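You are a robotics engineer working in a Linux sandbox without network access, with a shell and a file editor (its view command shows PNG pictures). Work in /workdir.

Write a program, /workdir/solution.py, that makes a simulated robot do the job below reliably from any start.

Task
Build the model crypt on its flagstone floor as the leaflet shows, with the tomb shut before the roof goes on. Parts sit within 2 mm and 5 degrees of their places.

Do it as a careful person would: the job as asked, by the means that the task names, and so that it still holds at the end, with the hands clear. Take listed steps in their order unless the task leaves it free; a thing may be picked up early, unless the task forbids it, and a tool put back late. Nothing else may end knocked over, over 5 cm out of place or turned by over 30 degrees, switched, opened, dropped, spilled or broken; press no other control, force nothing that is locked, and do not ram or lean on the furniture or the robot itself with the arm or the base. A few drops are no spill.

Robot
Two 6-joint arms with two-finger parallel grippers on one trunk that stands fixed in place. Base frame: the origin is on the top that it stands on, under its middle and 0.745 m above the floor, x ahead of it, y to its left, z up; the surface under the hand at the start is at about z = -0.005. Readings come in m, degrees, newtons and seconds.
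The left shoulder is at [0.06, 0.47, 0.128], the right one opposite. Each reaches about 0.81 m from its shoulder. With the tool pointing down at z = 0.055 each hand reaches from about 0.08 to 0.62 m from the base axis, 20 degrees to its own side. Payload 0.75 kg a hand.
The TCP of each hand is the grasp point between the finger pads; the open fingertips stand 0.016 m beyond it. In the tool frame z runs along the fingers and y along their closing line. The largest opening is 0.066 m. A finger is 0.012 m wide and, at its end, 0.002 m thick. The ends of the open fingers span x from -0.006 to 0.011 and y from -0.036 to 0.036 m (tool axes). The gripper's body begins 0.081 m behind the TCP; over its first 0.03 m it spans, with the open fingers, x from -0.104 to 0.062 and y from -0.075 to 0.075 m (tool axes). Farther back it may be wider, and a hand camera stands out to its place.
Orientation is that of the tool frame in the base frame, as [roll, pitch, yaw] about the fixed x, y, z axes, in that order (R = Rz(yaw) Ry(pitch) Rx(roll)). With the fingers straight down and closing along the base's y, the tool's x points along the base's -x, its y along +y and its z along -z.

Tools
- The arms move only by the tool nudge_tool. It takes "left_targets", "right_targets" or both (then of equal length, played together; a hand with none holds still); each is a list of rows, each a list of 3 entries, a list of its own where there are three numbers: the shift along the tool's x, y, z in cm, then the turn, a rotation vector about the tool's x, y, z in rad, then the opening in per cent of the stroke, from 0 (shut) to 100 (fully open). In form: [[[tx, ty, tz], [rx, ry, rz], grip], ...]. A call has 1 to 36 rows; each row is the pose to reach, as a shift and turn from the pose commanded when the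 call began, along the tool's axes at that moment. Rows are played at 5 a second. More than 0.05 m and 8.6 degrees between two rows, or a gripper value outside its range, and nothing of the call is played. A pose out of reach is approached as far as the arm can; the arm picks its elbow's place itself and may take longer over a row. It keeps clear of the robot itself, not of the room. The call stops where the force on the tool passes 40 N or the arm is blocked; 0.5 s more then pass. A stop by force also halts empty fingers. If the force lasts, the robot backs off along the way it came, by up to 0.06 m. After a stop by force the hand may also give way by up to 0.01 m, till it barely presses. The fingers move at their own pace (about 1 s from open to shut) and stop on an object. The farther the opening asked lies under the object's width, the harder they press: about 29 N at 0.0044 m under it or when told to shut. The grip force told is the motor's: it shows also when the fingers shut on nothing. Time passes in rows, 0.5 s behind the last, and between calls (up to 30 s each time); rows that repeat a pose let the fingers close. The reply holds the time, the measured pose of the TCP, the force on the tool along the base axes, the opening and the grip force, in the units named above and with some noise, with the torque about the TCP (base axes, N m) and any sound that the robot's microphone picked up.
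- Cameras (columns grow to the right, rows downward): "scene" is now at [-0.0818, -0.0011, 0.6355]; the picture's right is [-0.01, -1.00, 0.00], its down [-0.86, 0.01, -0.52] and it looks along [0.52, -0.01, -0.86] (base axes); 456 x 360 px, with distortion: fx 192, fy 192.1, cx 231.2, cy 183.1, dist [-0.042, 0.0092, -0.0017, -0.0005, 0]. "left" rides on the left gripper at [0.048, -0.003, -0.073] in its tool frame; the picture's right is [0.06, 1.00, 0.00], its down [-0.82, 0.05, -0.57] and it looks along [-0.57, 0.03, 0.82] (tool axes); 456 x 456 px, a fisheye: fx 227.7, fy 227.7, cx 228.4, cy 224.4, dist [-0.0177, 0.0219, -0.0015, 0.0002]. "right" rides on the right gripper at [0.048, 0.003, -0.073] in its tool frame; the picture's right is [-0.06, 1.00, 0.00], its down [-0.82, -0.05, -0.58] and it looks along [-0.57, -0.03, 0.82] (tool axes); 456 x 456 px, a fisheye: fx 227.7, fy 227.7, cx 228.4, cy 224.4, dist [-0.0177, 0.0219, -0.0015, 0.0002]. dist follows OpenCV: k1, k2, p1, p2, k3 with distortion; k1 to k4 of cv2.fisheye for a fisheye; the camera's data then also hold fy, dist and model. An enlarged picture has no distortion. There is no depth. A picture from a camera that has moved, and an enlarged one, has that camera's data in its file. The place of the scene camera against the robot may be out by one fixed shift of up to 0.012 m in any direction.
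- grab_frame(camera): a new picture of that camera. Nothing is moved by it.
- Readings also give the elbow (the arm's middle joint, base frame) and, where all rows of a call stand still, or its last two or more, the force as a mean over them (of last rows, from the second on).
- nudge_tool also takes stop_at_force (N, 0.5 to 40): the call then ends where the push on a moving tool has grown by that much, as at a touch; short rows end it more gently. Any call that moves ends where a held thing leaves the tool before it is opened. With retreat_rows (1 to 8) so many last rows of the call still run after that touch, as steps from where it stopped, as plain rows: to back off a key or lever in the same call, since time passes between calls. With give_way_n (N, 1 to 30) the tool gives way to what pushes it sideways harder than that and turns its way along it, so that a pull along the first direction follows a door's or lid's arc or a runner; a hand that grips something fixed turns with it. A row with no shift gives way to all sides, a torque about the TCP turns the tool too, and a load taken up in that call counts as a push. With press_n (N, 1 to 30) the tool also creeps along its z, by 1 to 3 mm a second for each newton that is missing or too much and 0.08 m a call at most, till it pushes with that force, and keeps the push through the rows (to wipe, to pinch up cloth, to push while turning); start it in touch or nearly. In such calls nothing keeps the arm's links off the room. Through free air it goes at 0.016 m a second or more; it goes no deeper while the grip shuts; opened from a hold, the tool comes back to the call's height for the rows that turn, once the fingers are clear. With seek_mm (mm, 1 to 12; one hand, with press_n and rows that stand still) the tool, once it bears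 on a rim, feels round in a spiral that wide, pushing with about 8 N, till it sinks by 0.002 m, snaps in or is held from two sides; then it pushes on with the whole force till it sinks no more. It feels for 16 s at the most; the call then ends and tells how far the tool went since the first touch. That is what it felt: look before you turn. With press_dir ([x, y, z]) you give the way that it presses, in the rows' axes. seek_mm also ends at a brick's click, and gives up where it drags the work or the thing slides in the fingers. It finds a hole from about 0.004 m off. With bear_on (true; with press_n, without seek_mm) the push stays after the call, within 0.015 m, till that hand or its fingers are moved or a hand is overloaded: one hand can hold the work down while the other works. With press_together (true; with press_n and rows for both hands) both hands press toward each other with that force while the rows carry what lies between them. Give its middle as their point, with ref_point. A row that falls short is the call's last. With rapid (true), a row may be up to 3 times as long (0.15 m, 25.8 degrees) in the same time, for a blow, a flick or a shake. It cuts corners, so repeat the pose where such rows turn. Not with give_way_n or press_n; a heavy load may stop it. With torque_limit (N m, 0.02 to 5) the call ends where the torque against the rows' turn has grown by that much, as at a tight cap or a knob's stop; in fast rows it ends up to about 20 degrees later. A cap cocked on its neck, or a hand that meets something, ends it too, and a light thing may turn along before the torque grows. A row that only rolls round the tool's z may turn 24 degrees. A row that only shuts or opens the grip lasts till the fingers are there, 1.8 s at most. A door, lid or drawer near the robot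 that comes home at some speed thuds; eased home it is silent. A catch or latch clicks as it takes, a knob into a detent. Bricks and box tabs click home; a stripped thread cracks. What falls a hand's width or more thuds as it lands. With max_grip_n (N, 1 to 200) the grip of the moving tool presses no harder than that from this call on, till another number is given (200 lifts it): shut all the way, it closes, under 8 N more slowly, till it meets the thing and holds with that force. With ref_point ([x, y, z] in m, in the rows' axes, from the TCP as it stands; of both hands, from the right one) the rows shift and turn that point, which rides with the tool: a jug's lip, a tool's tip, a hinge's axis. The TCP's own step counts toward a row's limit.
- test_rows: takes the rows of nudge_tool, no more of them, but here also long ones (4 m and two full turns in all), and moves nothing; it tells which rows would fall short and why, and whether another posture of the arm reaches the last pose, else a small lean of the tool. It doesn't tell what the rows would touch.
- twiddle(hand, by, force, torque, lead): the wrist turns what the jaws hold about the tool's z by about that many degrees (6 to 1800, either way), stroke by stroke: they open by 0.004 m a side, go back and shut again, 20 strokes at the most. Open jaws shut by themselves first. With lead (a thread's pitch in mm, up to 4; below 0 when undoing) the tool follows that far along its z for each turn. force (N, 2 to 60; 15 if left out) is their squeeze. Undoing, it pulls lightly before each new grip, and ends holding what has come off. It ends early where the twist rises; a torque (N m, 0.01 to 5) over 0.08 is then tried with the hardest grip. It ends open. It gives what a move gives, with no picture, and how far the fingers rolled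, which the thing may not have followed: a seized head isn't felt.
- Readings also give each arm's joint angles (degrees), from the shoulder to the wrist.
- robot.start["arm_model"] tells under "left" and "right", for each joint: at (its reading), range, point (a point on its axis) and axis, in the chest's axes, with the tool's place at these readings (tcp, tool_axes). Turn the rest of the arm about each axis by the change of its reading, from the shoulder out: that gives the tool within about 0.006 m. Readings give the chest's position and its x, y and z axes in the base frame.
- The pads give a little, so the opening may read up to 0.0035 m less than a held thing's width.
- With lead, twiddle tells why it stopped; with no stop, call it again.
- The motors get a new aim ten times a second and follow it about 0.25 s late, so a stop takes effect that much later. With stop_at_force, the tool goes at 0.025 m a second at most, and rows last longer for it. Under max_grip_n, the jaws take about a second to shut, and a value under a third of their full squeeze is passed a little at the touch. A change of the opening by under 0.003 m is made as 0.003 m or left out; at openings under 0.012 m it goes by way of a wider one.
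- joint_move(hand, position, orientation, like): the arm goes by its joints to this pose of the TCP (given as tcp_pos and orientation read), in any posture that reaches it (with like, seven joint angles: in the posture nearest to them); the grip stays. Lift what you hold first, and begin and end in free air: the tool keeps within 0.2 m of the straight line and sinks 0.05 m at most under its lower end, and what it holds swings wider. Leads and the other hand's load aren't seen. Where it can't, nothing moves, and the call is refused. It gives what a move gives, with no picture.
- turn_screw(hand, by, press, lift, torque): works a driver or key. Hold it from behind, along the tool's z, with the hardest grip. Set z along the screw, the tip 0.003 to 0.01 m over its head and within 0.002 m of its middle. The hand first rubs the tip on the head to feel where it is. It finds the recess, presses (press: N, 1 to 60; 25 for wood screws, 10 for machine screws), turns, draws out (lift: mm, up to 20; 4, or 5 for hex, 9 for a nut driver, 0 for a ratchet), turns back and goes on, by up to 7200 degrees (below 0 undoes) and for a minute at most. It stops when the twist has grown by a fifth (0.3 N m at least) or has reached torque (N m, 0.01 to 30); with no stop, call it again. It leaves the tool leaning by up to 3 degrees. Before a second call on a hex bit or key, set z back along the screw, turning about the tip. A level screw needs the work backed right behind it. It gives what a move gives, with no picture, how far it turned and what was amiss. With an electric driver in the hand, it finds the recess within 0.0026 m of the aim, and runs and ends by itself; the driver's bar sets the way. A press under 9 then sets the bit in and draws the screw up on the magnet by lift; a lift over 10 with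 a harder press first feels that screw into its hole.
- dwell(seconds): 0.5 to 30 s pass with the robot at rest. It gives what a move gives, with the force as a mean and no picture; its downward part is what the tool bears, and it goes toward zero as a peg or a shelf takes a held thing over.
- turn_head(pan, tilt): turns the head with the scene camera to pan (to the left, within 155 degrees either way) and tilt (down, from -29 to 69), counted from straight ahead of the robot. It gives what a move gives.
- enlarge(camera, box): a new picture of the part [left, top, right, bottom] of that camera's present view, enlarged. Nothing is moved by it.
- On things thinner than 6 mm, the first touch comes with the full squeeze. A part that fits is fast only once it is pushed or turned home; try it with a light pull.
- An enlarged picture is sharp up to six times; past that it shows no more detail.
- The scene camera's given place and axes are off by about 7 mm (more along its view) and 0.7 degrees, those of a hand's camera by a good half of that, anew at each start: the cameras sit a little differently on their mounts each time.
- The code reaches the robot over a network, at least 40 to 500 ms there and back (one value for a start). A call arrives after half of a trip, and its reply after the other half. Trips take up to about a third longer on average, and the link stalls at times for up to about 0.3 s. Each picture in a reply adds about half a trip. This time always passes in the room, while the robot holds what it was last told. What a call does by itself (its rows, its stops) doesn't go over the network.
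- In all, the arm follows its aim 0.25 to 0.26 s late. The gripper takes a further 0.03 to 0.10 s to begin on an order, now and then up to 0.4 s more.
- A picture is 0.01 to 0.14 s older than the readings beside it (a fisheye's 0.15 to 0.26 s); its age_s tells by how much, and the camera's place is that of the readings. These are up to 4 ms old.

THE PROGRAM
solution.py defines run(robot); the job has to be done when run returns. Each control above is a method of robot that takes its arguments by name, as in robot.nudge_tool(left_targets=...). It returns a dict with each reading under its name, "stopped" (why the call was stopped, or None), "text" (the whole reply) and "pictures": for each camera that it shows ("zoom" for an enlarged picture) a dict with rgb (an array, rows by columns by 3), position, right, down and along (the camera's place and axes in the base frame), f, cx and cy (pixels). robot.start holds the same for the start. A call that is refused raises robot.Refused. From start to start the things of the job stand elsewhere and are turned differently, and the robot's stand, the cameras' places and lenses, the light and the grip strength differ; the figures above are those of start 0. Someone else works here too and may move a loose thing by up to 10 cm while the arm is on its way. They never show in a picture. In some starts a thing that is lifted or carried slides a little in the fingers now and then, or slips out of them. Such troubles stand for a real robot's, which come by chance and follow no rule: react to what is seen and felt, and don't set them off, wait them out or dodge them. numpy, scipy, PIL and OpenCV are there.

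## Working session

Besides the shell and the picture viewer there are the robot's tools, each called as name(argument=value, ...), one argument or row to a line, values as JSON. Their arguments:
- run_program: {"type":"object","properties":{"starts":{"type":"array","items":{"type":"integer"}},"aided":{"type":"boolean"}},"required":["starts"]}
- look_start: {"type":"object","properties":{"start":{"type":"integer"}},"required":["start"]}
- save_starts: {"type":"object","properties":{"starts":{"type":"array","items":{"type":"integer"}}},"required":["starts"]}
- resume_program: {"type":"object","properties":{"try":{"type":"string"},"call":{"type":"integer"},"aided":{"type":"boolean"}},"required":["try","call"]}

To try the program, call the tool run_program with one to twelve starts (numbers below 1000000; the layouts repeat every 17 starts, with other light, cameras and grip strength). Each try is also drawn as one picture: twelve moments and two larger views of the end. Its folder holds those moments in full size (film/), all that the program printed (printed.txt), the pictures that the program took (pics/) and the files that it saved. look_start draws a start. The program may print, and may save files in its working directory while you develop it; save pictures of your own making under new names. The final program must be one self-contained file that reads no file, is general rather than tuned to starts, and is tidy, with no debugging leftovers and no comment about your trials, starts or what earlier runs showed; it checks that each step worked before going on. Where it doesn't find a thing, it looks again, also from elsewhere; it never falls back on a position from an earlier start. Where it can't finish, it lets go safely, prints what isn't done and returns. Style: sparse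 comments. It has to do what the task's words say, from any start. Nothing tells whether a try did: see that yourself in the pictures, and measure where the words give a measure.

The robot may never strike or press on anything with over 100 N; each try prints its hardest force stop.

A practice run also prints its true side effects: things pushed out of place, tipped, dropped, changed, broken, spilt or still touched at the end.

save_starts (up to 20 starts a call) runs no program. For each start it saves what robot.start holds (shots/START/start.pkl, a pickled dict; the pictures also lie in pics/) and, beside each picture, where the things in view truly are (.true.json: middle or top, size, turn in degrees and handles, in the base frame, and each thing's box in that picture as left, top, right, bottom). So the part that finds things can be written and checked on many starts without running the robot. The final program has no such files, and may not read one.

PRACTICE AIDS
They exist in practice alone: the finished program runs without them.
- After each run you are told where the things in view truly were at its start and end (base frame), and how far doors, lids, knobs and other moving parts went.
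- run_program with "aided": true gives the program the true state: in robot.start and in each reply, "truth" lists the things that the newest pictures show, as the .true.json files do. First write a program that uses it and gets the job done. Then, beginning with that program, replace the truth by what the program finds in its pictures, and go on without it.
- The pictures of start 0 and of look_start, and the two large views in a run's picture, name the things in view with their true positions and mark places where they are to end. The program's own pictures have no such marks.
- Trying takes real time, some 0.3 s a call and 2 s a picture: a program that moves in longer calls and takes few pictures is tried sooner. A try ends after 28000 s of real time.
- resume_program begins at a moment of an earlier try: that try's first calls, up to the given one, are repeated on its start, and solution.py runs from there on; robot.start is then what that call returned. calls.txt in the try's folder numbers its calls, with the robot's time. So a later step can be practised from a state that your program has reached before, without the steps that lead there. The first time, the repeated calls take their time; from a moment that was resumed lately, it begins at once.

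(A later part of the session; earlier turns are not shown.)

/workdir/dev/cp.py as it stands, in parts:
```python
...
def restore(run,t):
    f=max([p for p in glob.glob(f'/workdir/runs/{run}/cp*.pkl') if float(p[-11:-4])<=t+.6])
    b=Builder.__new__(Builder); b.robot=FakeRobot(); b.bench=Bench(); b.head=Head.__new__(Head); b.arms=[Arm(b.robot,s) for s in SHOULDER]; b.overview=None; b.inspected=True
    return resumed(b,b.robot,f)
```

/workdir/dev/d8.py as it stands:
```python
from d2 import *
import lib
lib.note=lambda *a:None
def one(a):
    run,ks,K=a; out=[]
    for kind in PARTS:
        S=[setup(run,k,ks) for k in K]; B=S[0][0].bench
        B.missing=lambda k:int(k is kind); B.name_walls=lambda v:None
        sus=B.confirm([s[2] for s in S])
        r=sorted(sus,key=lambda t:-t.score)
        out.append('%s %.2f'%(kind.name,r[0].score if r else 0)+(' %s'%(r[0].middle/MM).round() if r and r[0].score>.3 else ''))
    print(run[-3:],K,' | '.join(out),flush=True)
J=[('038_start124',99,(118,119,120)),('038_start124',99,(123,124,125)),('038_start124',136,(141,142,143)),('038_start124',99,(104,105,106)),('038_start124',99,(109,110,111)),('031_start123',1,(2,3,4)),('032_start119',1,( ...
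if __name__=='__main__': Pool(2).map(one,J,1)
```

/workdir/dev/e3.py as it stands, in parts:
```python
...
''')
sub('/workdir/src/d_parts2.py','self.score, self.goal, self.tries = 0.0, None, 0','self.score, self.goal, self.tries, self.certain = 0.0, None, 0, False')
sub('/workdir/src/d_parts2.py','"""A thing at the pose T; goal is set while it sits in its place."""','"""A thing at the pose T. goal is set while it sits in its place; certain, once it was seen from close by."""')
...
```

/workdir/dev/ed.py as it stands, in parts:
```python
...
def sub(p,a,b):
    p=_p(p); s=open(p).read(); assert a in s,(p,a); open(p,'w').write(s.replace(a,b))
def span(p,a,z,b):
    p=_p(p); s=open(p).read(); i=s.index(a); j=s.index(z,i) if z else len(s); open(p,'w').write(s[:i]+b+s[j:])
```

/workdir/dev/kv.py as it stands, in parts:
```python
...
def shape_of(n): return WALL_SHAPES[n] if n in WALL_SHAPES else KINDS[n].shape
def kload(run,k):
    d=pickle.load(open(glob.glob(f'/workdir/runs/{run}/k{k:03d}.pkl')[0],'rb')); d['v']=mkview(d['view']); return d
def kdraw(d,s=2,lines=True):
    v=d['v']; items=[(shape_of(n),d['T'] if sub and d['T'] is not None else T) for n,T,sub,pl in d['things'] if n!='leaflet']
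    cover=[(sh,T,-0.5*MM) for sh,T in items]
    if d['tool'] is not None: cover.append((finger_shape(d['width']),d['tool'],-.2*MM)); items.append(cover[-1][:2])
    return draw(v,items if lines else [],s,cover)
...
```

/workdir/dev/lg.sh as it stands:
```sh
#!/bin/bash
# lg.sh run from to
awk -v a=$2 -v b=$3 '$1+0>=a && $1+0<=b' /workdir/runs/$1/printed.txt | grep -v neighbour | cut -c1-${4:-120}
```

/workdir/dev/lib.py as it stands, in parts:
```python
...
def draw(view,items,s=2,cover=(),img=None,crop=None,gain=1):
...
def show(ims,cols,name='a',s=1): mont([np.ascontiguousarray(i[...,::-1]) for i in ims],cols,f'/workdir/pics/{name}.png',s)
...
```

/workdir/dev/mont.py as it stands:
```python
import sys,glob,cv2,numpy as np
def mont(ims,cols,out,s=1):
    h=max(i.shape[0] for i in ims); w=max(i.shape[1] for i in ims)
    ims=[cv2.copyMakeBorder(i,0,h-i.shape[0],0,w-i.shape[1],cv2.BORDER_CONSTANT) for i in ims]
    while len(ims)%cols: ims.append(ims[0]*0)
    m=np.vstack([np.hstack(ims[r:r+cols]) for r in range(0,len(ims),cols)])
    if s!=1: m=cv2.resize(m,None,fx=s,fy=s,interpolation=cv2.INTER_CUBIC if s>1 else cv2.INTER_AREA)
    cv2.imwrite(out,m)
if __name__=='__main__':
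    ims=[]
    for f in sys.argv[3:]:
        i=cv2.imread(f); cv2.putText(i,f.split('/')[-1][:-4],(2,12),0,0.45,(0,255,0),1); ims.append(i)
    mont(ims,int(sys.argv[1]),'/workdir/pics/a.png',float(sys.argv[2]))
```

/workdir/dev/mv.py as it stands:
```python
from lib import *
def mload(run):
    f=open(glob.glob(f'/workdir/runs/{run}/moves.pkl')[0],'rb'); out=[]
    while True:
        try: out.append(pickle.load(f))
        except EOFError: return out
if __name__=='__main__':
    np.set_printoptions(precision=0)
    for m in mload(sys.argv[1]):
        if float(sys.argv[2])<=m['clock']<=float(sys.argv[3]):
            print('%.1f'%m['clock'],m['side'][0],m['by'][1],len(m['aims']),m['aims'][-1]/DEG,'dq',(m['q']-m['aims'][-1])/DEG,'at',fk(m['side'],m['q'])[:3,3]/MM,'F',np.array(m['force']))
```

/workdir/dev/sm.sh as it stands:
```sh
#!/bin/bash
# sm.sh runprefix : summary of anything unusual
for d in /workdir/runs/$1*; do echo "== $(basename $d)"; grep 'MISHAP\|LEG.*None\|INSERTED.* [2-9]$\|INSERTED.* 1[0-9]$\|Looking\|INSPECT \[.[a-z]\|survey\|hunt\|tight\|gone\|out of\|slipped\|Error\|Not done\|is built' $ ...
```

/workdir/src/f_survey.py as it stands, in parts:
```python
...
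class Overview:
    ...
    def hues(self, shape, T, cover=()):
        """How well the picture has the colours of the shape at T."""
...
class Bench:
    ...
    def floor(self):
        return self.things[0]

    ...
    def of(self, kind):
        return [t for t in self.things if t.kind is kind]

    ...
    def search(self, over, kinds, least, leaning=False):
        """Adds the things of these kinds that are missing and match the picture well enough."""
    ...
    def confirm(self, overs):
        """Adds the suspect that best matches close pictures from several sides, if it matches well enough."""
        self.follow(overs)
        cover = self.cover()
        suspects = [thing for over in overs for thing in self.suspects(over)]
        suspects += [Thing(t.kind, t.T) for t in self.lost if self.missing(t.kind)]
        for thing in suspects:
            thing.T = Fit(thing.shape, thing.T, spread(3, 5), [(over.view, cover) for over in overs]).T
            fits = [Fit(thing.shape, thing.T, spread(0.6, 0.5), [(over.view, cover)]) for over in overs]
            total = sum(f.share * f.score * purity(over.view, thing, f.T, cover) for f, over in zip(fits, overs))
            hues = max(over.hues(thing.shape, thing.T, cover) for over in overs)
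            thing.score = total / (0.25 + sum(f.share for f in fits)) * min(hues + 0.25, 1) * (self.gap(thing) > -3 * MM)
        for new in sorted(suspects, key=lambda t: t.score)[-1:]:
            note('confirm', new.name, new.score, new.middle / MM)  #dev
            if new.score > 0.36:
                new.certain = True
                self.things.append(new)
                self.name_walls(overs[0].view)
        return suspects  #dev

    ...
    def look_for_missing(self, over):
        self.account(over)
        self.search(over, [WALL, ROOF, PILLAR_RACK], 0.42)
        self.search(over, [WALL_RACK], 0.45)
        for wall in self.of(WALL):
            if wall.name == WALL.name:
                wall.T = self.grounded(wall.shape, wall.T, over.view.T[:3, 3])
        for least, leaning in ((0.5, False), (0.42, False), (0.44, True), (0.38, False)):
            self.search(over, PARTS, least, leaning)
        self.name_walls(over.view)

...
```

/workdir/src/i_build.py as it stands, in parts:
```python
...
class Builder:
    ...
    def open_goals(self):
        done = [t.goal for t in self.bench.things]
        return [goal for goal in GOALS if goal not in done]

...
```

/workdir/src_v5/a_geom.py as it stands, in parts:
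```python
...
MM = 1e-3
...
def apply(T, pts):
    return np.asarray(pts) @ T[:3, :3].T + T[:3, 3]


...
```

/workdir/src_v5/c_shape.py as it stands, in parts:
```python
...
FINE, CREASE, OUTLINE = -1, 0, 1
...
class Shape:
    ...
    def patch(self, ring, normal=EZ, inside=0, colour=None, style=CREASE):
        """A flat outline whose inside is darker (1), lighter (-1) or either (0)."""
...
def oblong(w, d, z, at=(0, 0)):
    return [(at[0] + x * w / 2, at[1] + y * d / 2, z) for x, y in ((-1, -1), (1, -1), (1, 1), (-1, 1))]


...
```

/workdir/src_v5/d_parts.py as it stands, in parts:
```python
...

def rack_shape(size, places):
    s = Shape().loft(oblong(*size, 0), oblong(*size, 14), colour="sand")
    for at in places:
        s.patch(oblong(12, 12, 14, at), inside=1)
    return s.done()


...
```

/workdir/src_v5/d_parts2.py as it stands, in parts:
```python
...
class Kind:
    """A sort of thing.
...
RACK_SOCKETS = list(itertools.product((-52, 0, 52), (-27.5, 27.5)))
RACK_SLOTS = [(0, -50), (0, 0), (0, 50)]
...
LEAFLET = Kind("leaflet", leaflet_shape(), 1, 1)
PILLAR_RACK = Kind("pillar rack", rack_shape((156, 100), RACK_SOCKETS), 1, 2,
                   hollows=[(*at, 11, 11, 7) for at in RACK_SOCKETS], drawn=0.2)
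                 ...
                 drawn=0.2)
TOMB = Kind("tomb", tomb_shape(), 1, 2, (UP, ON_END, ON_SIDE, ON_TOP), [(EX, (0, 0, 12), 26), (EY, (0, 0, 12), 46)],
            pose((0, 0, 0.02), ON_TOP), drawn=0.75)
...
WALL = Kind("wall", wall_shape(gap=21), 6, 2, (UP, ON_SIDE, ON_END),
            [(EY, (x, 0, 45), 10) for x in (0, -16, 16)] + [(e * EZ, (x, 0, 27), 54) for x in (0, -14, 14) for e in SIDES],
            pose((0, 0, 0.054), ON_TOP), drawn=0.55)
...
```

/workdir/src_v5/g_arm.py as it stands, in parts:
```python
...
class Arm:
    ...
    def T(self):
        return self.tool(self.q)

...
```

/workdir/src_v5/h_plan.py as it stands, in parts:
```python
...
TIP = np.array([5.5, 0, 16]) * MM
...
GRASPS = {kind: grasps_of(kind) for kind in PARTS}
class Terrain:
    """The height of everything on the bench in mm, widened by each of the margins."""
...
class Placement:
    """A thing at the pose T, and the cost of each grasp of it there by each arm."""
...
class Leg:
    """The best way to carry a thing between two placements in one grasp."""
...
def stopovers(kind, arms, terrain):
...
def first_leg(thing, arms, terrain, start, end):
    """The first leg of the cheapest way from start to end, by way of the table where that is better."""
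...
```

```bash
cd /workdir/dev && python3 - <<'EOF'
from ed import *
P='/workdir/src/d_parts.py'; Q='/workdir/src/d_parts2.py'
sub(P,"def rack_shape(size, places):","def rack_shape(size, hole, places):")
sub(P,"s.patch(oblong(12, 12, 14, at), inside=1)","s.patch(oblong(*hole, 14, at), inside=1)")
span(Q,"PILLAR_RACK = Kind(","TOMB = Kind",'''PILLAR_RACK = Kind("pillar rack", rack_shape((156, 100), (12, 12), RACK_SOCKETS), 1, 2,
                   hollows=[(*at, 11, 11, 7) for at in RACK_SOCKETS])
WALL_RACK = Kind("wall rack", rack_shape((96, 145), (69.5, 11.5), RACK_SLOTS), 2, 2,
                 hollows=[(*at, 41, 12, 6) for at in RACK_SLOTS])
''')
sub('f_survey',"hues = max(over.hues(thing.shape, thing.T, cover) for over in overs)","hues = np.median([over.hues(thing.shape, thing.T, cover) for over in overs])")
EOF
cat d1.py; (time timeout 560 python3 d1.py) 2>&1 | cut -c1-220
```

```text
from lib import *
from multiprocessing import Pool
cv2.setNumThreads(1)
def one(d):
    t0=time.time(); b=Bench(); o=Overview(View(d['pic'])); b.set_up(o); t1=time.time()
    b.look_for_missing(o); t2=t3=time.time(); rest=[]; KINDS=(FLOOR,LEAFLET,PILLAR_RACK,WALL_RACK)+PARTS
    t=d['truth'][0]; C=b.things[0].T@inv(pose(t['centre'],rz(t['yaw']*DEG))@pose([0,.005,.008]))
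    e=np.array([min((x.middle-apply(C,t['centre']) for x in b.things),key=norm)/MM for t in d['truth'][1:]])
    print(d['name'],len(b.things),'t %.0f %.0f %.0f %.0f'%(t1-t0,t2-t1,t3-t2,time.time()-t3),' '.join('%s%.0f'%(k.name[:3],100*min([x.score for x in b.of(k)]+[9]) if len(b.of(k))==k.count else -1) for k in KINDS[1:]),'|',[(x.name[:4],round(float(x.score),2)) for x in rest],np.abs(e).max(0).round(1),''.join(w.name[0] if w.T[2,2]>0 else w.name[0].upper() for w in sorted(b.of(WALL),key=lambda w:w.T[0,3]+np.sign(w.T[1,3]))),[(delta(np.eye(4),inv(b.mat)@x.T)/U)[[0,1,5]].round() for x in b.of(LEAFLET)],flush=True)
    low=[]; allth=list(b.things); b.things.remove(b.of(LEAFLET)[0])
    for x in b.things:
        if x.score<(.42 if x.kind is WALL else .5):
            im=draw(o.view,[(x.shape,x.T)],2,crop=300); cv2.putText(im,'%s %.2f'%(d['name'],x.score),(3,20),0,.6,(255,255,0),2); low.append(im)
    return draw(o.view,[(x.shape,x.T) for x in b.things],1)[-1100:-200],(o.view.T,b.mat,b.mat_half,[(x.name,x.T) for x in allth]),low
D=[d for d in load('ov.pkl') if not sys.argv[1:] or d['name'] in sys.argv[1:]]
R=Pool(2).map(one,D,1)
if len(R)>10: pickle.dump({d['name']:r[1] for d,r in zip(D,R)},open('det.pkl','wb')); show(sum([r[2] for r in R],[])[:24],6)
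else: show([r[0] for r in R],1)
102 25 t 1 17 0 0 lea0 pil71 wal50 roo63 wal50 bat52 tom56 lid62 wel60 bra56 pil51 | [] [4.  2.8 1.3] dpwbwp [array([ 189., -176.,    0.])]
103 25 t 1 21 0 0 lea0 pil67 wal48 roo60 wal45 bat52 tom59 lid59 wel64 bra50 pil52 | [] [3.  2.7 0.9] dpwbwp [array([ 189., -178.,   -0.])]
105 25 t 1 20 0 0 lea0 pil74 wal56 roo63 wal45 bat48 tom60 lid62 wel66 bra57 pil55 | [] [3.1 3.9 1.4] dpwbwp [array([ 189., -180.,    0.])]
104 24 t 1 24 0 0 lea0 pil73 wal52 roo63 wal48 bat50 tom60 lid56 wel64 bra56 pil-1 | [] [19.6 18.9 25. ] dpwbwp [array([ 189., -174.,   -0.])]
106 24 t 1 19 0 0 lea0 pil79 wal-1 roo65 wal48 bat54 tom57 lid61 wel61 bra60 pil56 | [] [6.4 3.4 4.8] dpwbwp [array([ 189., -196.,   -0.])]
107 25 t 1 20 0 0 lea0 pil68 wal55 roo61 wal45 bat56 tom57 lid62 wel61 bra41 pil51 | [] [3.4 2.8 1.2] dpwbwp [array([ 189., -170.,    0.])]
108 25 t 1 18 0 0 lea0 pil74 wal55 roo63 wal44 bat56 tom60 lid60 wel60 bra51 pil50 | [] [3.3 1.8 1.3] dpwbwp [array([ 189., -174.,    0.])]
109 25 t 1 19 0 0 lea0 pil80 wal59 roo65 wal49 bat51 tom61 lid63 wel70 bra49 pil52 | [] [1.5 2.7 1.7] dpwbwp [array([ 189., -176.,    0.])]
110 25 t 1 18 0 0 lea0 pil69 wal54 roo61 wal45 bat50 tom61 lid61 wel59 bra55 pil53 | [] [3.6 2.8 1.5] dpwbwp [array([ 189., -166.,    0.])]
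111 25 t 1 17 0 0 lea0 pil59 wal51 roo62 wal47 bat56 tom57 lid58 wel64 bra53 pil55 | [] [3.2 1.8 0.9] dpwbwp [array([ 189., -178.,   -0.])]
113 25 t 1 16 0 0 lea0 pil72 wal57 roo66 wal49 bat57 tom56 lid63 wel68 bra60 pil57 | [] [3.4 2.4 1.3] dpwbwp [array([ 189., -182.,   -0.])]
112 25 t 1 19 0 0 lea0 pil80 wal47 roo65 wal50 bat61 tom60 lid65 wel63 bra61 pil56 | [] [2.2 2.6 1.2] dpwbwp [array([ 189., -180.,    0.])]
114 25 t 1 18 0 0 lea0 pil69 wal48 roo60 wal45 bat51 tom55 lid57 wel65 bra57 pil55 | [] [1.5 1.  1. ] dpwbwp [array([ 197., -180.,    0.])]
115 22 t 1 23 0 0 lea0 pil55 wal50 roo64 wal48 bat-1 tom55 lid63 wel64 bra-1 pil53 | [] [6.6 2.2 6.9] dpwbwp [array([ 189., -176.,    0.])]
116 25 t 1 18 0 0 lea0 pil79 wal55 roo66 wal46 bat51 tom58 lid62 wel64 bra61 pil51 | [] [5.1 2.9 4.5] dpwbwp [array([ 189., -182.,    0.])]
117 24 t 1 23 0 0 lea0 pil79 wal52 roo65 wal46 bat42 tom59 lid62 wel71 bra-1 pil56 | [] [4.3 1.9 1.4] dpwbwp [array([ 189., -182.,    0.])]
118 25 t 1 17 0 0 lea0 pil66 wal50 roo61 wal43 bat54 tom57 lid60 wel61 bra52 pil51 | [] [3.4 3.7 2. ] dpwbwp [array([ 189., -180.,    0.])]
20 25 t 1 23 0 0 lea0 pil74 wal46 roo58 wal45 bat41 tom60 lid58 wel66 bra53 pil49 | [] [4.9 3.8 1.5] dpwbwp [array([ 189., -180.,    0.])]
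21 25 t 1 19 0 0 lea0 pil78 wal47 roo64 wal50 bat54 tom58 lid60 wel62 bra56 pil57 | [] [2.8 1.8 1.3] dpwbwp [array([ 189., -190.,    0.])]
30 25 t 1 19 0 0 lea0 pil55 wal47 roo62 wal47 bat48 tom57 lid58 wel63 bra44 pil52 | [] [6.5 2.3 7. ] dpwbwp [array([ 189., -176.,    0.])]
27 25 t 1 20 0 0 lea0 pil78 wal47 roo62 wal46 bat56 tom56 lid62 wel62 bra59 pil54 | [] [2.1 2.8 1.5] dpwbwp [array([ 189., -180.,    0.])]
31 25 t 1 18 0 0 lea0 pil79 wal48 roo66 wal47 bat50 tom58 lid64 wel65 bra60 pil53 | [] [4.9 2.7 3.5] dpwbwp [array([ 189., -178.,    0.])]

real	3m54.691s
user	7m22.362s
sys	0m4.283s
```

```bash
cd /workdir/dev && python3 - <<'EOF'
from ed import *
P='/workdir/src/d_parts.py'; Q='/workdir/src/d_parts2.py'
sub(P,"def rack_shape(size, hole, places):","def rack_shape(size, hole, places, style=CREASE):")
sub(P,"s.patch(oblong(*hole, 14, at), inside=1)","s.patch(oblong(*hole, 14, at), inside=1, style=style)")
sub(Q,"(69.5, 11.5), RACK_SLOTS)","(69.5, 11.5), RACK_SLOTS, FINE)")
sub('f_survey',"self.search(over, [WALL_RACK], 0.45)","self.search(over, [WALL_RACK], 0.42)")
EOF
(time timeout 560 python3 d1.py) 2>&1 | cut -c1-130
```

```text
102 25 t 1 16 0 0 lea0 pil71 wal59 roo63 wal50 bat52 tom56 lid62 wel60 bra56 pil51 | [] [4.  2.8 1.3] dpwbwp [array([ 189., -176.,
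103 25 t 1 20 0 0 lea0 pil67 wal55 roo60 wal45 bat52 tom59 lid59 wel64 bra50 pil52 | [] [3.  2.7 0.9] dpwbwp [array([ 189., -178.,
105 25 t 1 19 0 0 lea0 pil74 wal64 roo63 wal45 bat48 tom60 lid62 wel66 bra57 pil55 | [] [3.1 3.9 1.4] dpwbwp [array([ 189., -180.,
104 24 t 1 23 0 0 lea0 pil73 wal60 roo63 wal48 bat50 tom60 lid56 wel64 bra56 pil-1 | [] [19.6 18.9 25. ] dpwbwp [array([ 189., -17
106 25 t 1 18 0 0 lea0 pil79 wal49 roo65 wal48 bat54 tom57 lid61 wel61 bra60 pil56 | [] [2.7 1.7 1.4] dpwbwp [array([ 189., -196.,
107 25 t 1 19 0 0 lea0 pil68 wal60 roo61 wal45 bat56 tom57 lid62 wel61 bra41 pil51 | [] [3.4 2.8 1.2] dpwbwp [array([ 189., -170.,
108 25 t 1 18 0 0 lea0 pil74 wal63 roo63 wal44 bat56 tom60 lid60 wel60 bra51 pil50 | [] [3.3 1.8 1.3] dpwbwp [array([ 189., -174.,
109 25 t 1 20 0 0 lea0 pil80 wal66 roo65 wal49 bat51 tom61 lid63 wel70 bra49 pil52 | [] [1.5 2.7 1.7] dpwbwp [array([ 189., -176.,
110 25 t 1 19 0 0 lea0 pil69 wal62 roo61 wal45 bat50 tom61 lid61 wel59 bra55 pil53 | [] [3.6 2.8 1.5] dpwbwp [array([ 189., -166.,
111 25 t 1 17 0 0 lea0 pil59 wal59 roo62 wal47 bat56 tom57 lid58 wel64 bra53 pil55 | [] [3.2 1.8 0.9] dpwbwp [array([ 189., -178.,
113 25 t 1 18 0 0 lea0 pil72 wal65 roo66 wal49 bat57 tom56 lid63 wel68 bra60 pil57 | [] [3.4 2.4 1.3] dpwbwp [array([ 189., -182.,
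112 25 t 1 21 0 0 lea0 pil80 wal55 roo65 wal50 bat61 tom60 lid65 wel63 bra61 pil56 | [] [2.2 2.6 1.2] dpwbwp [array([ 189., -180.,
114 25 t 1 18 0 0 lea0 pil69 wal59 roo60 wal45 bat51 tom55 lid57 wel65 bra57 pil55 | [] [1.5 1.  1. ] dpwbwp [array([ 197., -180.,
115 22 t 1 24 0 0 lea0 pil55 wal60 roo64 wal48 bat-1 tom55 lid63 wel64 bra-1 pil53 | [] [6.6 2.2 6.9] dpwbwp [array([ 189., -176.,
116 25 t 1 18 0 0 lea0 pil79 wal59 roo66 wal46 bat51 tom58 lid62 wel64 bra61 pil51 | [] [5.1 2.9 4.5] dpwbwp [array([ 189., -182.,
117 24 t 1 25 0 0 lea0 pil79 wal59 roo65 wal46 bat42 tom59 lid62 wel71 bra-1 pil56 | [] [4.3 1.9 1.4] dpwbwp [array([ 189., -182.,
118 25 t 1 19 0 0 lea0 pil66 wal57 roo61 wal43 bat54 tom57 lid60 wel61 bra52 pil51 | [] [3.4 3.7 2. ] dpwbwp [array([ 189., -180.,
20 25 t 1 24 0 0 lea0 pil74 wal56 roo58 wal45 bat41 tom60 lid58 wel66 bra53 pil49 | [] [4.9 3.8 1.5] dpwbwp [array([ 189., -180., 
21 25 t 1 21 0 0 lea0 pil78 wal55 roo64 wal50 bat54 tom58 lid60 wel62 bra56 pil57 | [] [2.8 1.8 1.3] dpwbwp [array([ 189., -190., 
27 25 t 1 21 0 0 lea0 pil78 wal53 roo62 wal46 bat56 tom56 lid62 wel62 bra59 pil54 | [] [2.1 2.8 1.5] dpwbwp [array([ 189., -180., 
30 25 t 1 21 0 0 lea0 pil55 wal57 roo62 wal47 bat48 tom57 lid58 wel63 bra44 pil52 | [] [6.5 2.3 7. ] dpwbwp [array([ 189., -176., 
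31 25 t 1 19 0 0 lea0 pil79 wal51 roo65 wal47 bat50 tom59 lid64 wel65 bra60 pil53 | [] [4.9 2.7 3.5] dpwbwp [array([ 189., -178., 

real	4m1.544s
user	7m36.977s
sys	0m4.717s
```

```bash
cd /workdir/dev && ./sm.sh 038_start125; ./sm.sh 038_start121; ./sm.sh 038_start122
```

```text
== 038_start125
15 survey k1 {} []
192 MISHAP tomb [337.3 373.4 85.6]
Looking again: mishap
The tomb slipped out.
205 survey k9 {} []
315 MISHAP lid [352.3 43.0 96.1]
Looking again: mishap
The lid slipped out.
327 survey k24 {} []
560 INSERTED pillar 2
761 MISHAP plain wall [325.7 -189.8 139.3]
Looking again: mishap
The plain wall slipped out.
769 survey k102 {} []
Looking again: no way is found to the plain wall
846 gone plain wall 0.59 0.91
846 survey k114 {} []
Looking again: no way is found to the plain wall
873 gone plain wall 0.59 0.91
873 survey k116 {} []
Looking again: no way is found to the plain wall
873 gone plain wall 0.59 0.91
873 survey k117 {} []
873 LEG right plain wall to None 8.19 [21.8 10.0]
916 LEG right plain wall to None 3.89 [30.0 60.0]
Looking again: the fingers did not close on the plain wall
944 gone plain wall 0.21 0.96
944 survey k120 {} []
1054 LEG right plain wall to None 5.69 [34.6 50.0]
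Looking again: the plain wall is not where it was
1076 gone plain wall 0.38 1.00
1076 survey k122 {} []
Looking again: the plain wall is not where it was
1115 gone plain wall 0.57 0.99
1115 survey k124 {} []
1115 LEG right plain wall to None 5.96 [34.1 50.0]
Looking again: the plain wall is not between the fingers
1174 gone plain wall 0.19 0.82
1174 survey k128 {} []
1174 LEG right plain wall to None 8.19 [21.6 10.0]
1200 LEG right plain wall to None 4.40 [40.0 50.0]
1217 LEG right plain wall to None 4.61 [30.2 60.0]
Looking again: the fingers did not close on the plain wall
1251 gone plain wall 0.21 0.96
1251 survey k132 {'wall': 1} []
1473 LEG right plain wall to None 9.81 [39.8 50.0]
1520 route is tight 24.00 4
1539 route is tight 25.00 5
1814 MISHAP brazier [497.5 -197.3 122.2]
Looking again: mishap
The brazier slipped out.
1824 survey k205 {} []
The crypt is built.
== 038_start121
15 survey k1 {'pillar': 1} []
301 MISHAP well [130.1 227.3 92.8]
Looking again: mishap
The well slipped out.
313 survey k18 {} []
328 LEG left well to None 4.85 [9.4 10.0]
Looking again: the arm stopped: out of reach
382 survey k23 {} []
Looking again: the arm stopped: out of reach
413 survey k25 {} []
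Looking again: the well is not where it was
444 gone well 0.03 1.00
444 survey k27 {} []
532 LEG right well to None 4.81 [10.2 10.0]
724 INSERTED pillar 2
770 INSERTED pillar 2
897 MISHAP plain wall [455.0 151.5 137.6]
Looking again: mishap
The plain wall slipped out.
905 survey k99 {} []
1058 LEG left plain wall to None 10.72 [16.8 60.0]
1131 route is tight 30.00 10
1180 INSERTED plain wall 3
1392 MISHAP brazier [405.4 -296.9 113.6]
Looking again: mishap
The brazier slipped out.
1402 survey k195 {} []
The crypt is built.
== 038_start122
14 survey k1 {} []
200 MISHAP lid [417.1 144.5 110.4]
Looking again: mishap
The lid slipped out.
210 survey k15 {'lid': 1} []
589 LEG left window wall to None 3.67 [11.9 0.0]
604 LEG left window wall to None 4.46 [15.0 0.0]
Looking again: no way is found to the lid
643 survey k49 {} []
643 LEG left lid to None 13.20 [9.1 0.0]
660 LEG left lid to None 11.62 [31.0 60.0]
701 LEG right lid to None 4.15 [49.4 40.0]
722 route is tight 34.00 14
738 route is tight 20.00 0
745 route is tight 20.00 0
759 route is tight 28.00 8
828 INSERTED pillar 3
903 LEG right pillar to None 3.69 [21.5 20.0]
965 INSERTED pillar 2
1019 INSERTED pillar 3
1080 MISHAP plain wall [484.6 109.1 140.7]
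Looking again: mishap
The plain wall slipped out.
1091 survey k142 {} []
1157 INSERTED window wall 2
1162 LEG right plain wall to None 3.56 [5.2 0.0]
1243 LEG right window wall to None 2.66 [9.9 10.0]
1302 MISHAP window wall [288.9 -37.3 134.5]
Looking again: mishap
The window wall slipped out.
1312 survey k173 {} []
1326 LEG left window wall to None 8.46 [39.7 50.0]
1412 LEG left plain wall to None 9.47 [26.4 50.0]
1450 LEG left plain wall to None 3.23 [40.3 50.0]
1582 INSERTED door wall 2
1607 MISHAP barred wall [363.2 188.5 137.7]
Looking again: mishap
The barred wall slipped out.
1614 survey k218 {} []
1695 MISHAP roof [473.4 -248.7 133.8]
Looking again: mishap
The roof slipped out.
1705 survey k234 {} []
1817 INSERTED roof 6
1841 MISHAP battlement [492.3 -257.6 121.8]
Looking again: mishap
The battlement slipped out.
1852 survey k272 {} []
1948 MISHAP brazier [496.4 -335.7 125.3]
Looking again: mishap
The brazier slipped out.
1958 survey k287 {} []
2013 MISHAP brazier [296.1 -398.0 140.5]
Looking again: mishap
The brazier slipped out.
2021 survey k296 {} []
The crypt is built.
```

```bash
cd /workdir/dev && ./lg.sh 038_start125 870 1260 130 | grep -v '^9[5-9]\|^10[0-4]'; cat > t.py <<'EOF'
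from kv import *
ims=[]
for k in (102,118,119,120,121,122,123,124,125,128,129,131):
    d=kload('038_start125',k); v=d['v']
    if d['tag']=='survey':
        ws=[T for n,T,s,p in d['things'] if n=='plain wall']; T=ws[-1]
        im=draw(v,[(shape_of('plain wall'),T)],1.6,crop=400)
    else: im=kdraw(d,400/456)
    cv2.putText(im,'%d %s'%(k,d['tag']),(3,20),0,.6,(255,255,0),2); ims.append(im)
show(ims,4)
EOF
rm -f ../pics/a.png; python3 t.py
```

```text
873 recheck floor 0.57 [-0.0 -0.2 0.1 -0.1 -0.1 0.1]
873 gone plain wall 0.59 0.91
873 survey k116 {} []
873 recheck floor 0.55 [0.0 0.0 -0.1 0.0 0.1 -0.0]
873 gone plain wall 0.59 0.91
873 survey k117 {} []
873 LEG right plain wall to None 8.19 [21.8 10.0]
916 identify plain wall 0.48 0.50 1.00 [17.0 -3.2 -2.2 14.5 26.4 5.4] k118
916 LEG right plain wall to None 3.89 [30.0 60.0]
927 identify plain wall 0.47 0.48 1.00 [-2.3 -0.8 -5.7 0.1 0.1 0.2] k119
933   down 0 0.32 [0.8 -2.0 0.7 0.2 -0.0 -0.1] [0.3 0.6 0.7 0.3 -0.1 0.2]
935   hover 1 [-0.3 1.1 -1.4] [0.1 -0.3 0.7 -0.0 -0.0 -0.0]
937   grip 0.00 [1.7 -0.2 -0.7 -0.0 0.1 0.1]
944 recheck floor 0.56 [-0.0 -0.0 0.0 0.0 0.1 0.0]
944 gone plain wall 0.21 0.96
944 survey k120 {} []
1054 cal left 0.57 [-0.2 1.3 -1.2 0.1 -0.1 0.1]
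1054 tips 0.79 [-2.1 0.2 -2.2] [12.3 1.8 -4.7 -0.0 -0.0 -0.2 0.7 0.0 0.0 0.4 1.4 2.1 -8.1 1.0 7.2 0.2 -0.6 0.0]
1054 LEG right plain wall to None 5.69 [34.6 50.0]
1069 identify plain wall 0.19 0.30 0.97 [7.6 -1.7 -8.3 -14.6 4.6 -10.6] k121
1076 recheck floor 0.56 [0.0 0.0 -0.1 0.0 0.1 -0.0]
1076 gone plain wall 0.38 1.00
1076 survey k122 {} []
1076 LEG right plain wall to [80.0 0.0 0.0] 3.13 [54.8 30.0]
1105 identify plain wall 0.27 0.30 0.79 [-10.1 -13.7 13.6 13.0 36.6 4.5] k123
1115 recheck floor 0.56 [0.1 -0.0 -0.1 0.0 0.1 -0.0]
1115 gone plain wall 0.57 0.99
1115 survey k124 {} []
1115 LEG right plain wall to None 5.96 [34.1 50.0]
1144 identify plain wall 0.24 0.36 1.00 [-1.4 -13.6 -7.4 -30.7 9.2 -8.8] k125
1144 LEG right plain wall to [80.0 0.0 0.0] 1.80 [34.5 10.0]
1151 identify plain wall 0.21 0.39 1.00 [0.3 -24.8 -12.7 -45.8 8.1 -8.2] k126
1151 LEG right plain wall to [80.0 0.0 0.0] 0.64 [6.3 0.0]
1162 identify plain wall 0.46 0.47 0.96 [2.1 1.5 -13.6 4.2 4.6 0.7] k127
1169   down 0 0.24 [0.7 -0.1 1.4 0.0 -0.1 0.5] [0.2 -0.4 0.0 -0.0 -0.0 -0.0]
1174 recheck floor 0.56 [0.1 -0.0 -0.1 0.0 0.1 -0.0]
1174 gone plain wall 0.19 0.82
1174 survey k128 {} []
1174 LEG right plain wall to None 8.19 [21.6 10.0]
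1200 identify plain wall 0.48 0.49 1.00 [16.5 -3.2 -1.4 14.4 26.3 5.3] k129
1200 LEG right plain wall to None 4.40 [40.0 50.0]
1217 identify plain wall 0.38 0.43 1.00 [-3.5 6.1 -1.9 -0.2 0.3 0.4] k130
1217 LEG right plain wall to None 4.61 [30.2 60.0]
1234 identify plain wall 0.45 0.49 1.00 [-0.1 -4.8 -3.6 0.2 -0.3 0.3] k131
1241   down 0 0.33 [0.7 3.1 0.1 0.1 -0.0 -0.8] [0.1 -0.0 -0.5 0.2 -0.2 -0.2]
1243   hover 1 [-0.8 0.4 -0.9] [0.2 -0.1 0.5 -0.0 -0.1 -0.0]
1245   grip 0.00 [0.9 -0.8 -0.6 0.1 0.1 0.2]
1251 recheck floor 0.55 [0.0 0.0 -0.1 0.1 0.1 0.0]
1251 gone plain wall 0.21 0.96
1251 survey k132 {'wall': 1} []
```

View /workdir/pics/a.png

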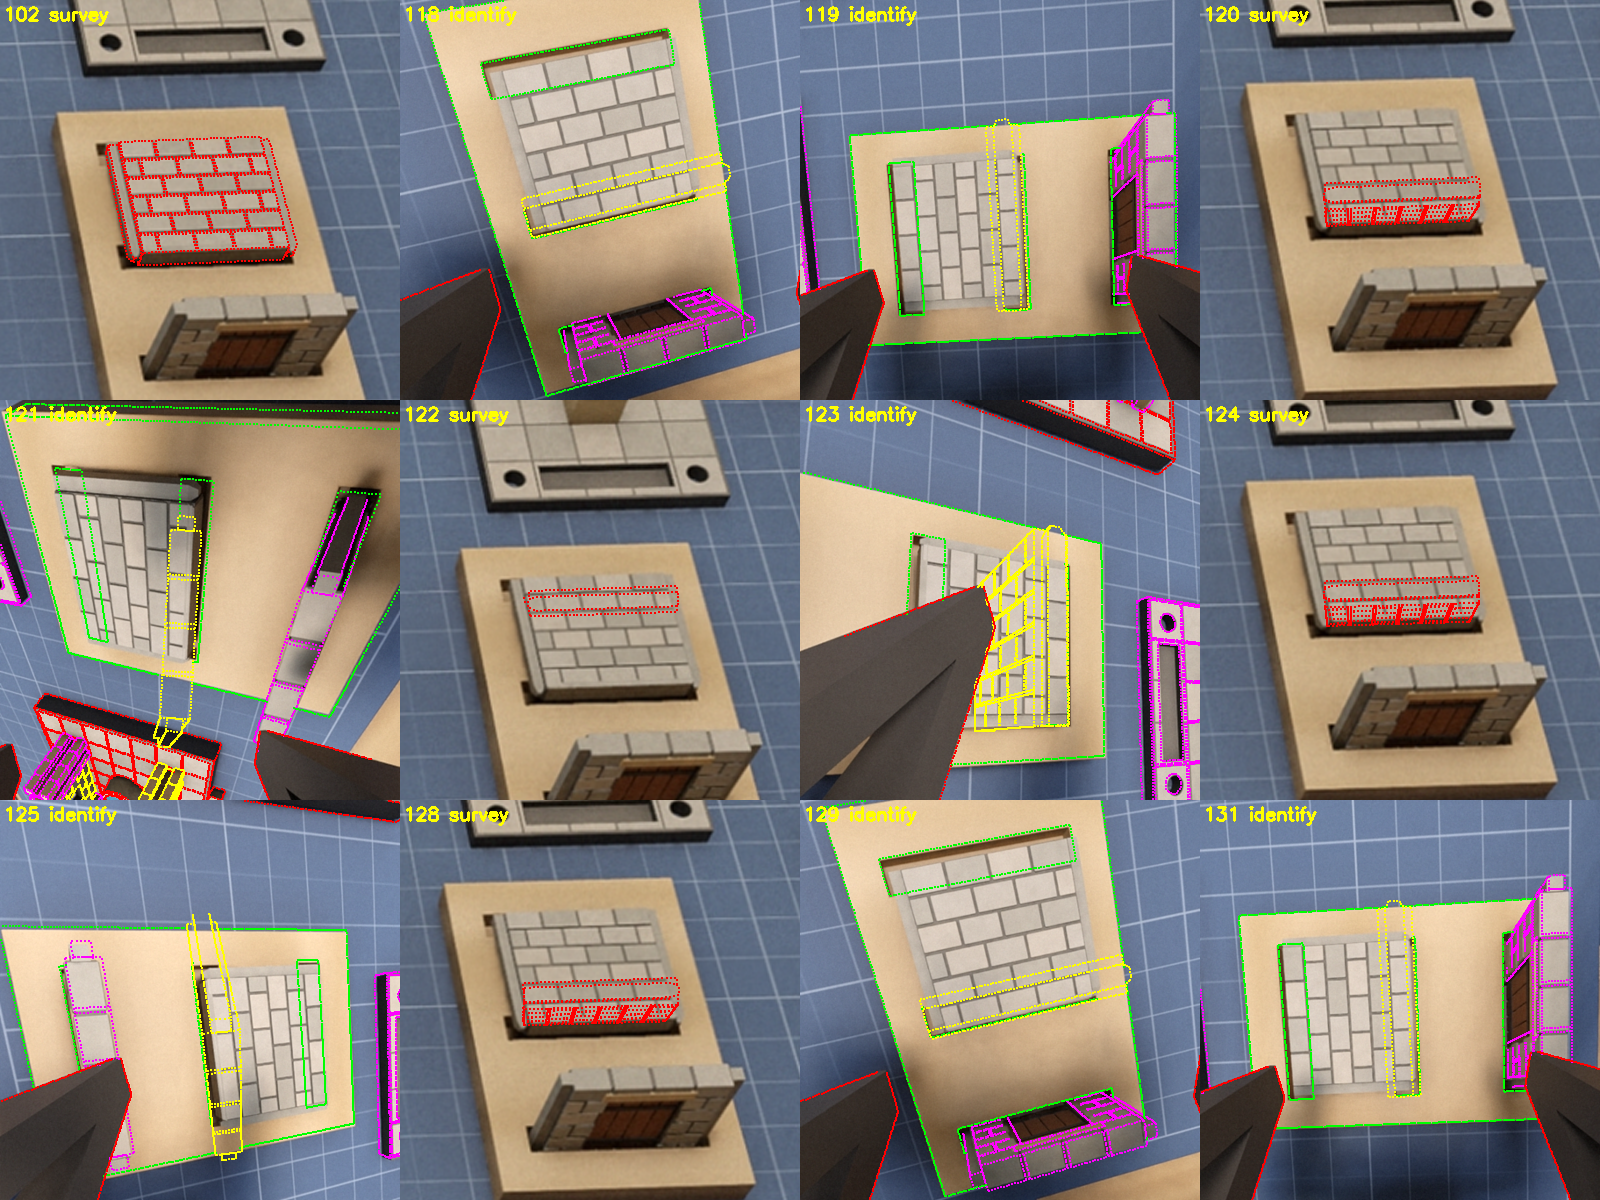

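```bash
cd /workdir/dev && cat cp.py; ls ../runs/038_start125/cp* | sed -n 10,24p; ./lg.sh 038_start125 760 875 130 | grep 'LEG\|survey\|INS'; ./lg.sh 038_start125 1250 1600 130 | grep 'LEG\|survey\|INS\|conf\|ident\|grip\|tight'
```

```text
from mv import *
class FakeRobot:
    class Refused(Exception): pass
    start=load('/workdir/shots/0/start.pkl')
def restore(run,t):
    f=max([p for p in glob.glob(f'/workdir/runs/{run}/cp*.pkl') if float(p[-11:-4])<=t+.6])
    b=Builder.__new__(Builder); b.robot=FakeRobot(); b.bench=Bench(); b.head=Head.__new__(Head); b.arms=[Arm(b.robot,s) for s in SHOULDER]; b.overview=None; b.inspected=True
    return resumed(b,b.robot,f)
../runs/038_start125/cp00524.8.pkl
../runs/038_start125/cp00564.8.pkl
../runs/038_start125/cp00576.8.pkl
../runs/038_start125/cp00633.7.pkl
../runs/038_start125/cp00692.1.pkl
../runs/038_start125/cp00747.5.pkl
../runs/038_start125/cp00784.9.pkl
../runs/038_start125/cp00835.9.pkl
../runs/038_start125/cp00862.3.pkl
../runs/038_start125/cp00873.0.pkl
../runs/038_start125/cp00916.5.pkl
../runs/038_start125/cp01053.8.pkl
../runs/038_start125/cp01075.8.pkl
../runs/038_start125/cp01115.3.pkl
../runs/038_start125/cp01144.5.pkl
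769 survey k102 {} []
785 INSPECT [] k103
785 LEG left window wall to [-80.0 0.0 0.0] 0.19 [9.7 9.9]
830 INSERTED window wall 1
846 survey k114 {} []
862 INSPECT [] k115
873 survey k116 {} []
873 survey k117 {} []
873 LEG right plain wall to None 8.19 [21.8 10.0]
1251 survey k132 {'wall': 1} []
1297 confirm wall 0.28 [380.2 -233.4 61.9]
1350 confirm wall 0.28 [340.3 -206.1 56.7]
1411 confirm wall 0.27 [349.2 -220.7 54.8]
1473 confirm wall 0.48 [338.6 -213.4 23.7]
1473 LEG right plain wall to None 9.81 [39.8 50.0]
1512 identify plain wall 0.67 0.67 1.00 [0.3 -0.4 0.2 0.2 -0.0 -0.0] k148
1520   grip 52.80 [0.6 0.1 -0.2 0.2 -0.1 0.2]
1520 route is tight 24.00 4
1539 LEG right plain wall to [80.0 0.0 0.0] 2.85 [50.3 40.0]
1539 route is tight 25.00 5
1546 identify plain wall 0.69 0.69 0.93 [0.6 0.3 -0.2 -0.1 -0.1 0.1] k150
1554   grip 8.80 [-0.3 0.5 -0.4 0.3 -0.1 0.2]
1582 INSERTED plain wall 1
1588 LEG left barred wall to [-40.0 -40.0 0.0] 0.08 [1.0 0.6]
1597 identify barred wall 0.61 0.62 0.98 [-1.0 -0.9 0.9 -0.7 0.8 -0.1] k160
```

```bash
cd /workdir/dev && cat > t.py <<'EOF'
from cp import *
import lib
for t in (836,1473):
    b=restore('038_start125',t); B=b.bench; w=[x for x in B.things if x.name=='plain wall' and not x.goal][0]
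    print(t,w.middle/MM,w.T[:3,:3],apply(w.T,w.shape.vertices)[:,2].min()/MM,[(r.T[2,3]/MM+14) for r in B.of(WALL_RACK)])
    ter=Terrain(B,[w]); st=Placement(WALL,w.T,b.arms,ter); print(np.isfinite(st.cost).sum(1),st.cost.min(1))
    G,W,C=GRASPS[WALL]
    for a,k in np.argwhere(np.isfinite(st.cost)): print(a,W[k],apply(G[k],TIP)/MM,G[k][:3,2],st.cost[a,k],C[k])
    g=[g for g in b.open_goals() if g.name==w.name][0]; end=Placement(WALL,B.floor.T@g.T,b.arms,ter); print('end',np.isfinite(end.cost).sum(1),end.cost.min(1))
    so=stopovers(WALL,b.arms,ter); print(len(so),[round(float(Leg(w,b.arms,st,s).cost),1) for s in so if np.isfinite(Leg(w,b.arms,st,s).cost)][:20])
    print(first_leg(w,b.arms,ter,st,end)[0].cost)
EOF
timeout 300 python3 t.py | cut -c1-200 | head -90
```

```text
836 [ 343.96 -216.96   16.46] [[ 0.05  0.01  1.  ]
 [-1.   -0.01  0.05]
 [ 0.01 -1.    0.01]] 11.0 [np.float64(17.93767457733427), np.float64(19.066856812322253)]
[0 0] [inf inf]
end [ 8 75] [3.91 0.24]
210 []
inf
1473 [ 338.57 -213.42   23.73] [[ 0.05 -0.    1.  ]
 [-1.   -0.    0.05]
 [ 0.   -1.   -0.  ]] 18.708623314888825 [np.float64(17.93767457733427), np.float64(19.63509681173194)]
[  0 128] [ inf 0.83]
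1 0.054 [ 0. -3. 27.] [ 0. -1.  0.] 3.160450937718111 0.8
1 0.054 [ 0.  1. 27.] [ 0. -1.  0.] 0.9084082563136886 1.5
1 0.054 [ 0.17  0.98 27.  ] [-0.17 -0.98  0.  ] 1.1183527733221208 1.5
1 0.054 [ 0.34  0.94 27.  ] [-0.34 -0.94  0.  ] 3.53676032659674 1.5
1 0.054 [ 4.33 -2.5  27.  ] [-0.87  0.5   0.  ] 1.8220966114039971 2.8
1 0.054 [ 0.77 -0.64 27.  ] [-0.77  0.64  0.  ] 3.728436770932521 1.5
1 0.054 [ 0.64 -0.77 27.  ] [-0.64  0.77  0.  ] 1.1381485593291738 1.5
1 0.054 [ 0.5  -0.87 27.  ] [-0.5   0.87  0.  ] 0.9395836630010762 1.5
1 0.054 [ 0.34 -0.94 27.  ] [-0.34  0.94  0.  ] 0.8346656188473192 1.5
1 0.054 [ 0.17 -0.98 27.  ] [-0.17  0.98  0.  ] 0.8686975176893172 1.5
1 0.054 [ 0.  3. 27.] [-0.  1.  0.] 3.160450937718111 0.8
1 0.054 [ 0. -1. 27.] [-0.  1.  0.] 0.9084082563136884 1.5
1 0.054 [-0.17 -0.98 27.  ] [0.17 0.98 0.  ] 1.1183527733221206 1.5
1 0.054 [-0.34 -0.94 27.  ] [0.34 0.94 0.  ] 3.53676032659674 1.5
1 0.054 [-4.33  2.5  27.  ] [ 0.87 -0.5   0.  ] 1.822096611403996 2.8
1 0.054 [-0.77  0.64 27.  ] [ 0.77 -0.64  0.  ] 3.728436770932521 1.5
1 0.054 [-0.64  0.77 27.  ] [ 0.64 -0.77  0.  ] 1.1381485593291738 1.5
1 0.054 [-0.5   0.87 27.  ] [ 0.5  -0.87  0.  ] 0.9395836630010767 1.5
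1 0.054 [-0.34  0.94 27.  ] [ 0.34 -0.94  0.  ] 0.8346656188473193 1.5
1 0.054 [-0.17  0.98 27.  ] [ 0.17 -0.98  0.  ] 0.8686975176893172 1.5
1 0.054 [ 0. -3. 27.] [ 0. -1.  0.] 3.334261744121897 0.8
1 0.054 [ 0.  1. 27.] [ 0. -1.  0.] 1.0342633081595092 1.5
1 0.054 [-0.17  0.98 27.  ] [ 0.17 -0.98  0.  ] 0.9824043622853562 1.5
1 0.054 [-0.34  0.94 27.  ] [ 0.34 -0.94  0.  ] 0.9333287788519168 1.5
1 0.054 [-0.5   0.87 27.  ] [ 0.5  -0.87  0.  ] 0.9332047663930285 1.5
1 0.054 [-0.64  0.77 27.  ] [ 0.64 -0.77  0.  ] 1.0377512678846565 1.5
1 0.054 [-0.77  0.64 27.  ] [ 0.77 -0.64  0.  ] 3.509024817558089 1.5
1 0.054 [-0.64 -0.77 27.  ] [0.64 0.77 0.  ] 3.5825891636111145 1.5
1 0.054 [-0.5  -0.87 27.  ] [0.5  0.87 0.  ] 1.1744469118748766 1.5
1 0.054 [-0.34 -0.94 27.  ] [0.34 0.94 0.  ] 1.116015664452108 1.5
1 0.054 [-0.17 -0.98 27.  ] [0.17 0.98 0.  ] 1.0764138119039597 1.5
1 0.054 [ 0.  3. 27.] [0. 1. 0.] 3.334261744121897 0.8
1 0.054 [ 0. -1. 27.] [0. 1. 0.] 1.0342633081595092 1.5
1 0.054 [ 0.17 -0.98 27.  ] [-0.17  0.98  0.  ] 0.9824043622853562 1.5
1 0.054 [ 0.34 -0.94 27.  ] [-0.34  0.94  0.  ] 0.9333287788519169 1.5
1 0.054 [ 0.5  -0.87 27.  ] [-0.5   0.87  0.  ] 0.9332047663930287 1.5
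1 0.054 [ 0.64 -0.77 27.  ] [-0.64  0.77  0.  ] 1.0377512678846568 1.5
1 0.054 [ 0.77 -0.64 27.  ] [-0.77  0.64  0.  ] 3.509024817558089 1.5
1 0.054 [ 0.64  0.77 27.  ] [-0.64 -0.77  0.  ] 3.582589163611115 1.5
1 0.054 [ 0.5   0.87 27.  ] [-0.5  -0.87  0.  ] 1.1744469118748768 1.5
1 0.054 [ 0.34  0.94 27.  ] [-0.34 -0.94  0.  ] 1.116015664452108 1.5
1 0.054 [ 0.17  0.98 27.  ] [-0.17 -0.98  0.  ] 1.0764138119039597 1.5
1 0.054 [-14.  -3.  27.] [ 0. -1.  0.] 3.139424619419094 0.8
1 0.054 [-14.   1.  27.] [ 0. -1.  0.] 0.8698472124423567 1.5
1 0.054 [-13.83   0.98  27.  ] [-0.17 -0.98  0.  ] 0.9198633099533826 1.5
1 0.054 [-13.66   0.94  27.  ] [-0.34 -0.94  0.  ] 3.3302548761949122 1.5
1 0.054 [-9.67 -2.5  27.  ] [-0.87  0.5   0.  ] 1.8262126047254899 2.8
1 0.054 [-13.23  -0.64  27.  ] [-0.77  0.64  0.  ] 3.728248303680952 1.5
1 0.054 [-13.36  -0.77  27.  ] [-0.64  0.77  0.  ] 1.1329842183586791 1.5
1 0.054 [-13.5   -0.87  27.  ] [-0.5   0.87  0.  ] 0.931731023338001 1.5
1 0.054 [-13.66  -0.94  27.  ] [-0.34  0.94  0.  ] 0.8282062195304027 1.5
1 0.054 [-13.83  -0.98  27.  ] [-0.17  0.98  0.  ] 0.8567197426939945 1.5
1 0.054 [-14.   3.  27.] [-0.  1.  0.] 3.231937739005311 0.8
1 0.054 [-14.  -1.  27.] [-0.  1.  0.] 0.9961052207642688 1.5
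1 0.054 [-14.17  -0.98  27.  ] [0.17 0.98 0.  ] 1.2271782299053253 1.5
1 0.054 [-14.34  -0.94  27.  ] [0.34 0.94 0.  ] 1.3520985515742465 1.5
1 0.054 [-14.5   -0.87  27.  ] [0.5  0.87 0.  ] 3.7078191428665512 1.5
1 0.054 [-18.33   2.5   27.  ] [ 0.87 -0.5   0.  ] 1.8178070775444288 2.8
1 0.054 [-14.77   0.64  27.  ] [ 0.77 -0.64  0.  ] 3.728339752419214 1.5
1 0.054 [-14.64   0.77  27.  ] [ 0.64 -0.77  0.  ] 1.1429615436086142 1.5
1 0.054 [-14.5    0.87  27.  ] [ 0.5  -0.87  0.  ] 0.9473407181872118 1.5
1 0.054 [-14.34   0.94  27.  ] [ 0.34 -0.94  0.  ] 0.8302698088796775 1.5
1 0.054 [-14.17   0.98  27.  ] [ 0.17 -0.98  0.  ] 0.8456117497925609 1.5
1 0.054 [-14.  -3.  27.] [ 0. -1.  0.] 3.325862921531528 0.8
1 0.054 [-14.   1.  27.] [ 0. -1.  0.] 1.02586421338542 1.5
1 0.054 [-14.17   0.98  27.  ] [ 0.17 -0.98  0.  ] 0.9727733460227229 1.5
1 0.054 [-14.34   0.94  27.  ] [ 0.34 -0.94  0.  ] 0.9241907934882918 1.5
1 0.054 [-14.5    0.87  27.  ] [ 0.5  -0.87  0.  ] 0.9357251324016194 1.5
1 0.054 [-14.64   0.77  27.  ] [ 0.64 -0.77  0.  ] 1.0376304073888547 1.5
1 0.054 [-14.77   0.64  27.  ] [ 0.77 -0.64  0.  ] 3.5049601411667943 1.5
1 0.054 [-14.5   -0.87  27.  ] [0.5  0.87 0.  ] 1.1769371812316256 1.5
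1 0.054 [-14.34  -0.94  27.  ] [0.34 0.94 0.  ] 1.1202863820249211 1.5
1 0.054 [-14.17  -0.98  27.  ] [0.17 0.98 0.  ] 1.0825948968358676 1.5
1 0.054 [-14.   3.  27.] [0. 1. 0.] 3.3423545128724608 0.8
1 0.054 [-14.  -1.  27.] [0. 1. 0.] 1.0423563077272349 1.5
1 0.054 [-13.83  -0.98  27.  ] [-0.17  0.98  0.  ] 0.9918547807296096 1.5
1 0.054 [-13.66  -0.94  27.  ] [-0.34  0.94  0.  ] 0.9425135237395015 1.5
1 0.054 [-13.5   -0.87  27.  ] [-0.5   0.87  0.  ] 0.9287439601917283 1.5
1 0.054 [-13.36  -0.77  27.  ] [-0.64  0.77  0.  ] 1.0057776679596637 1.5
```

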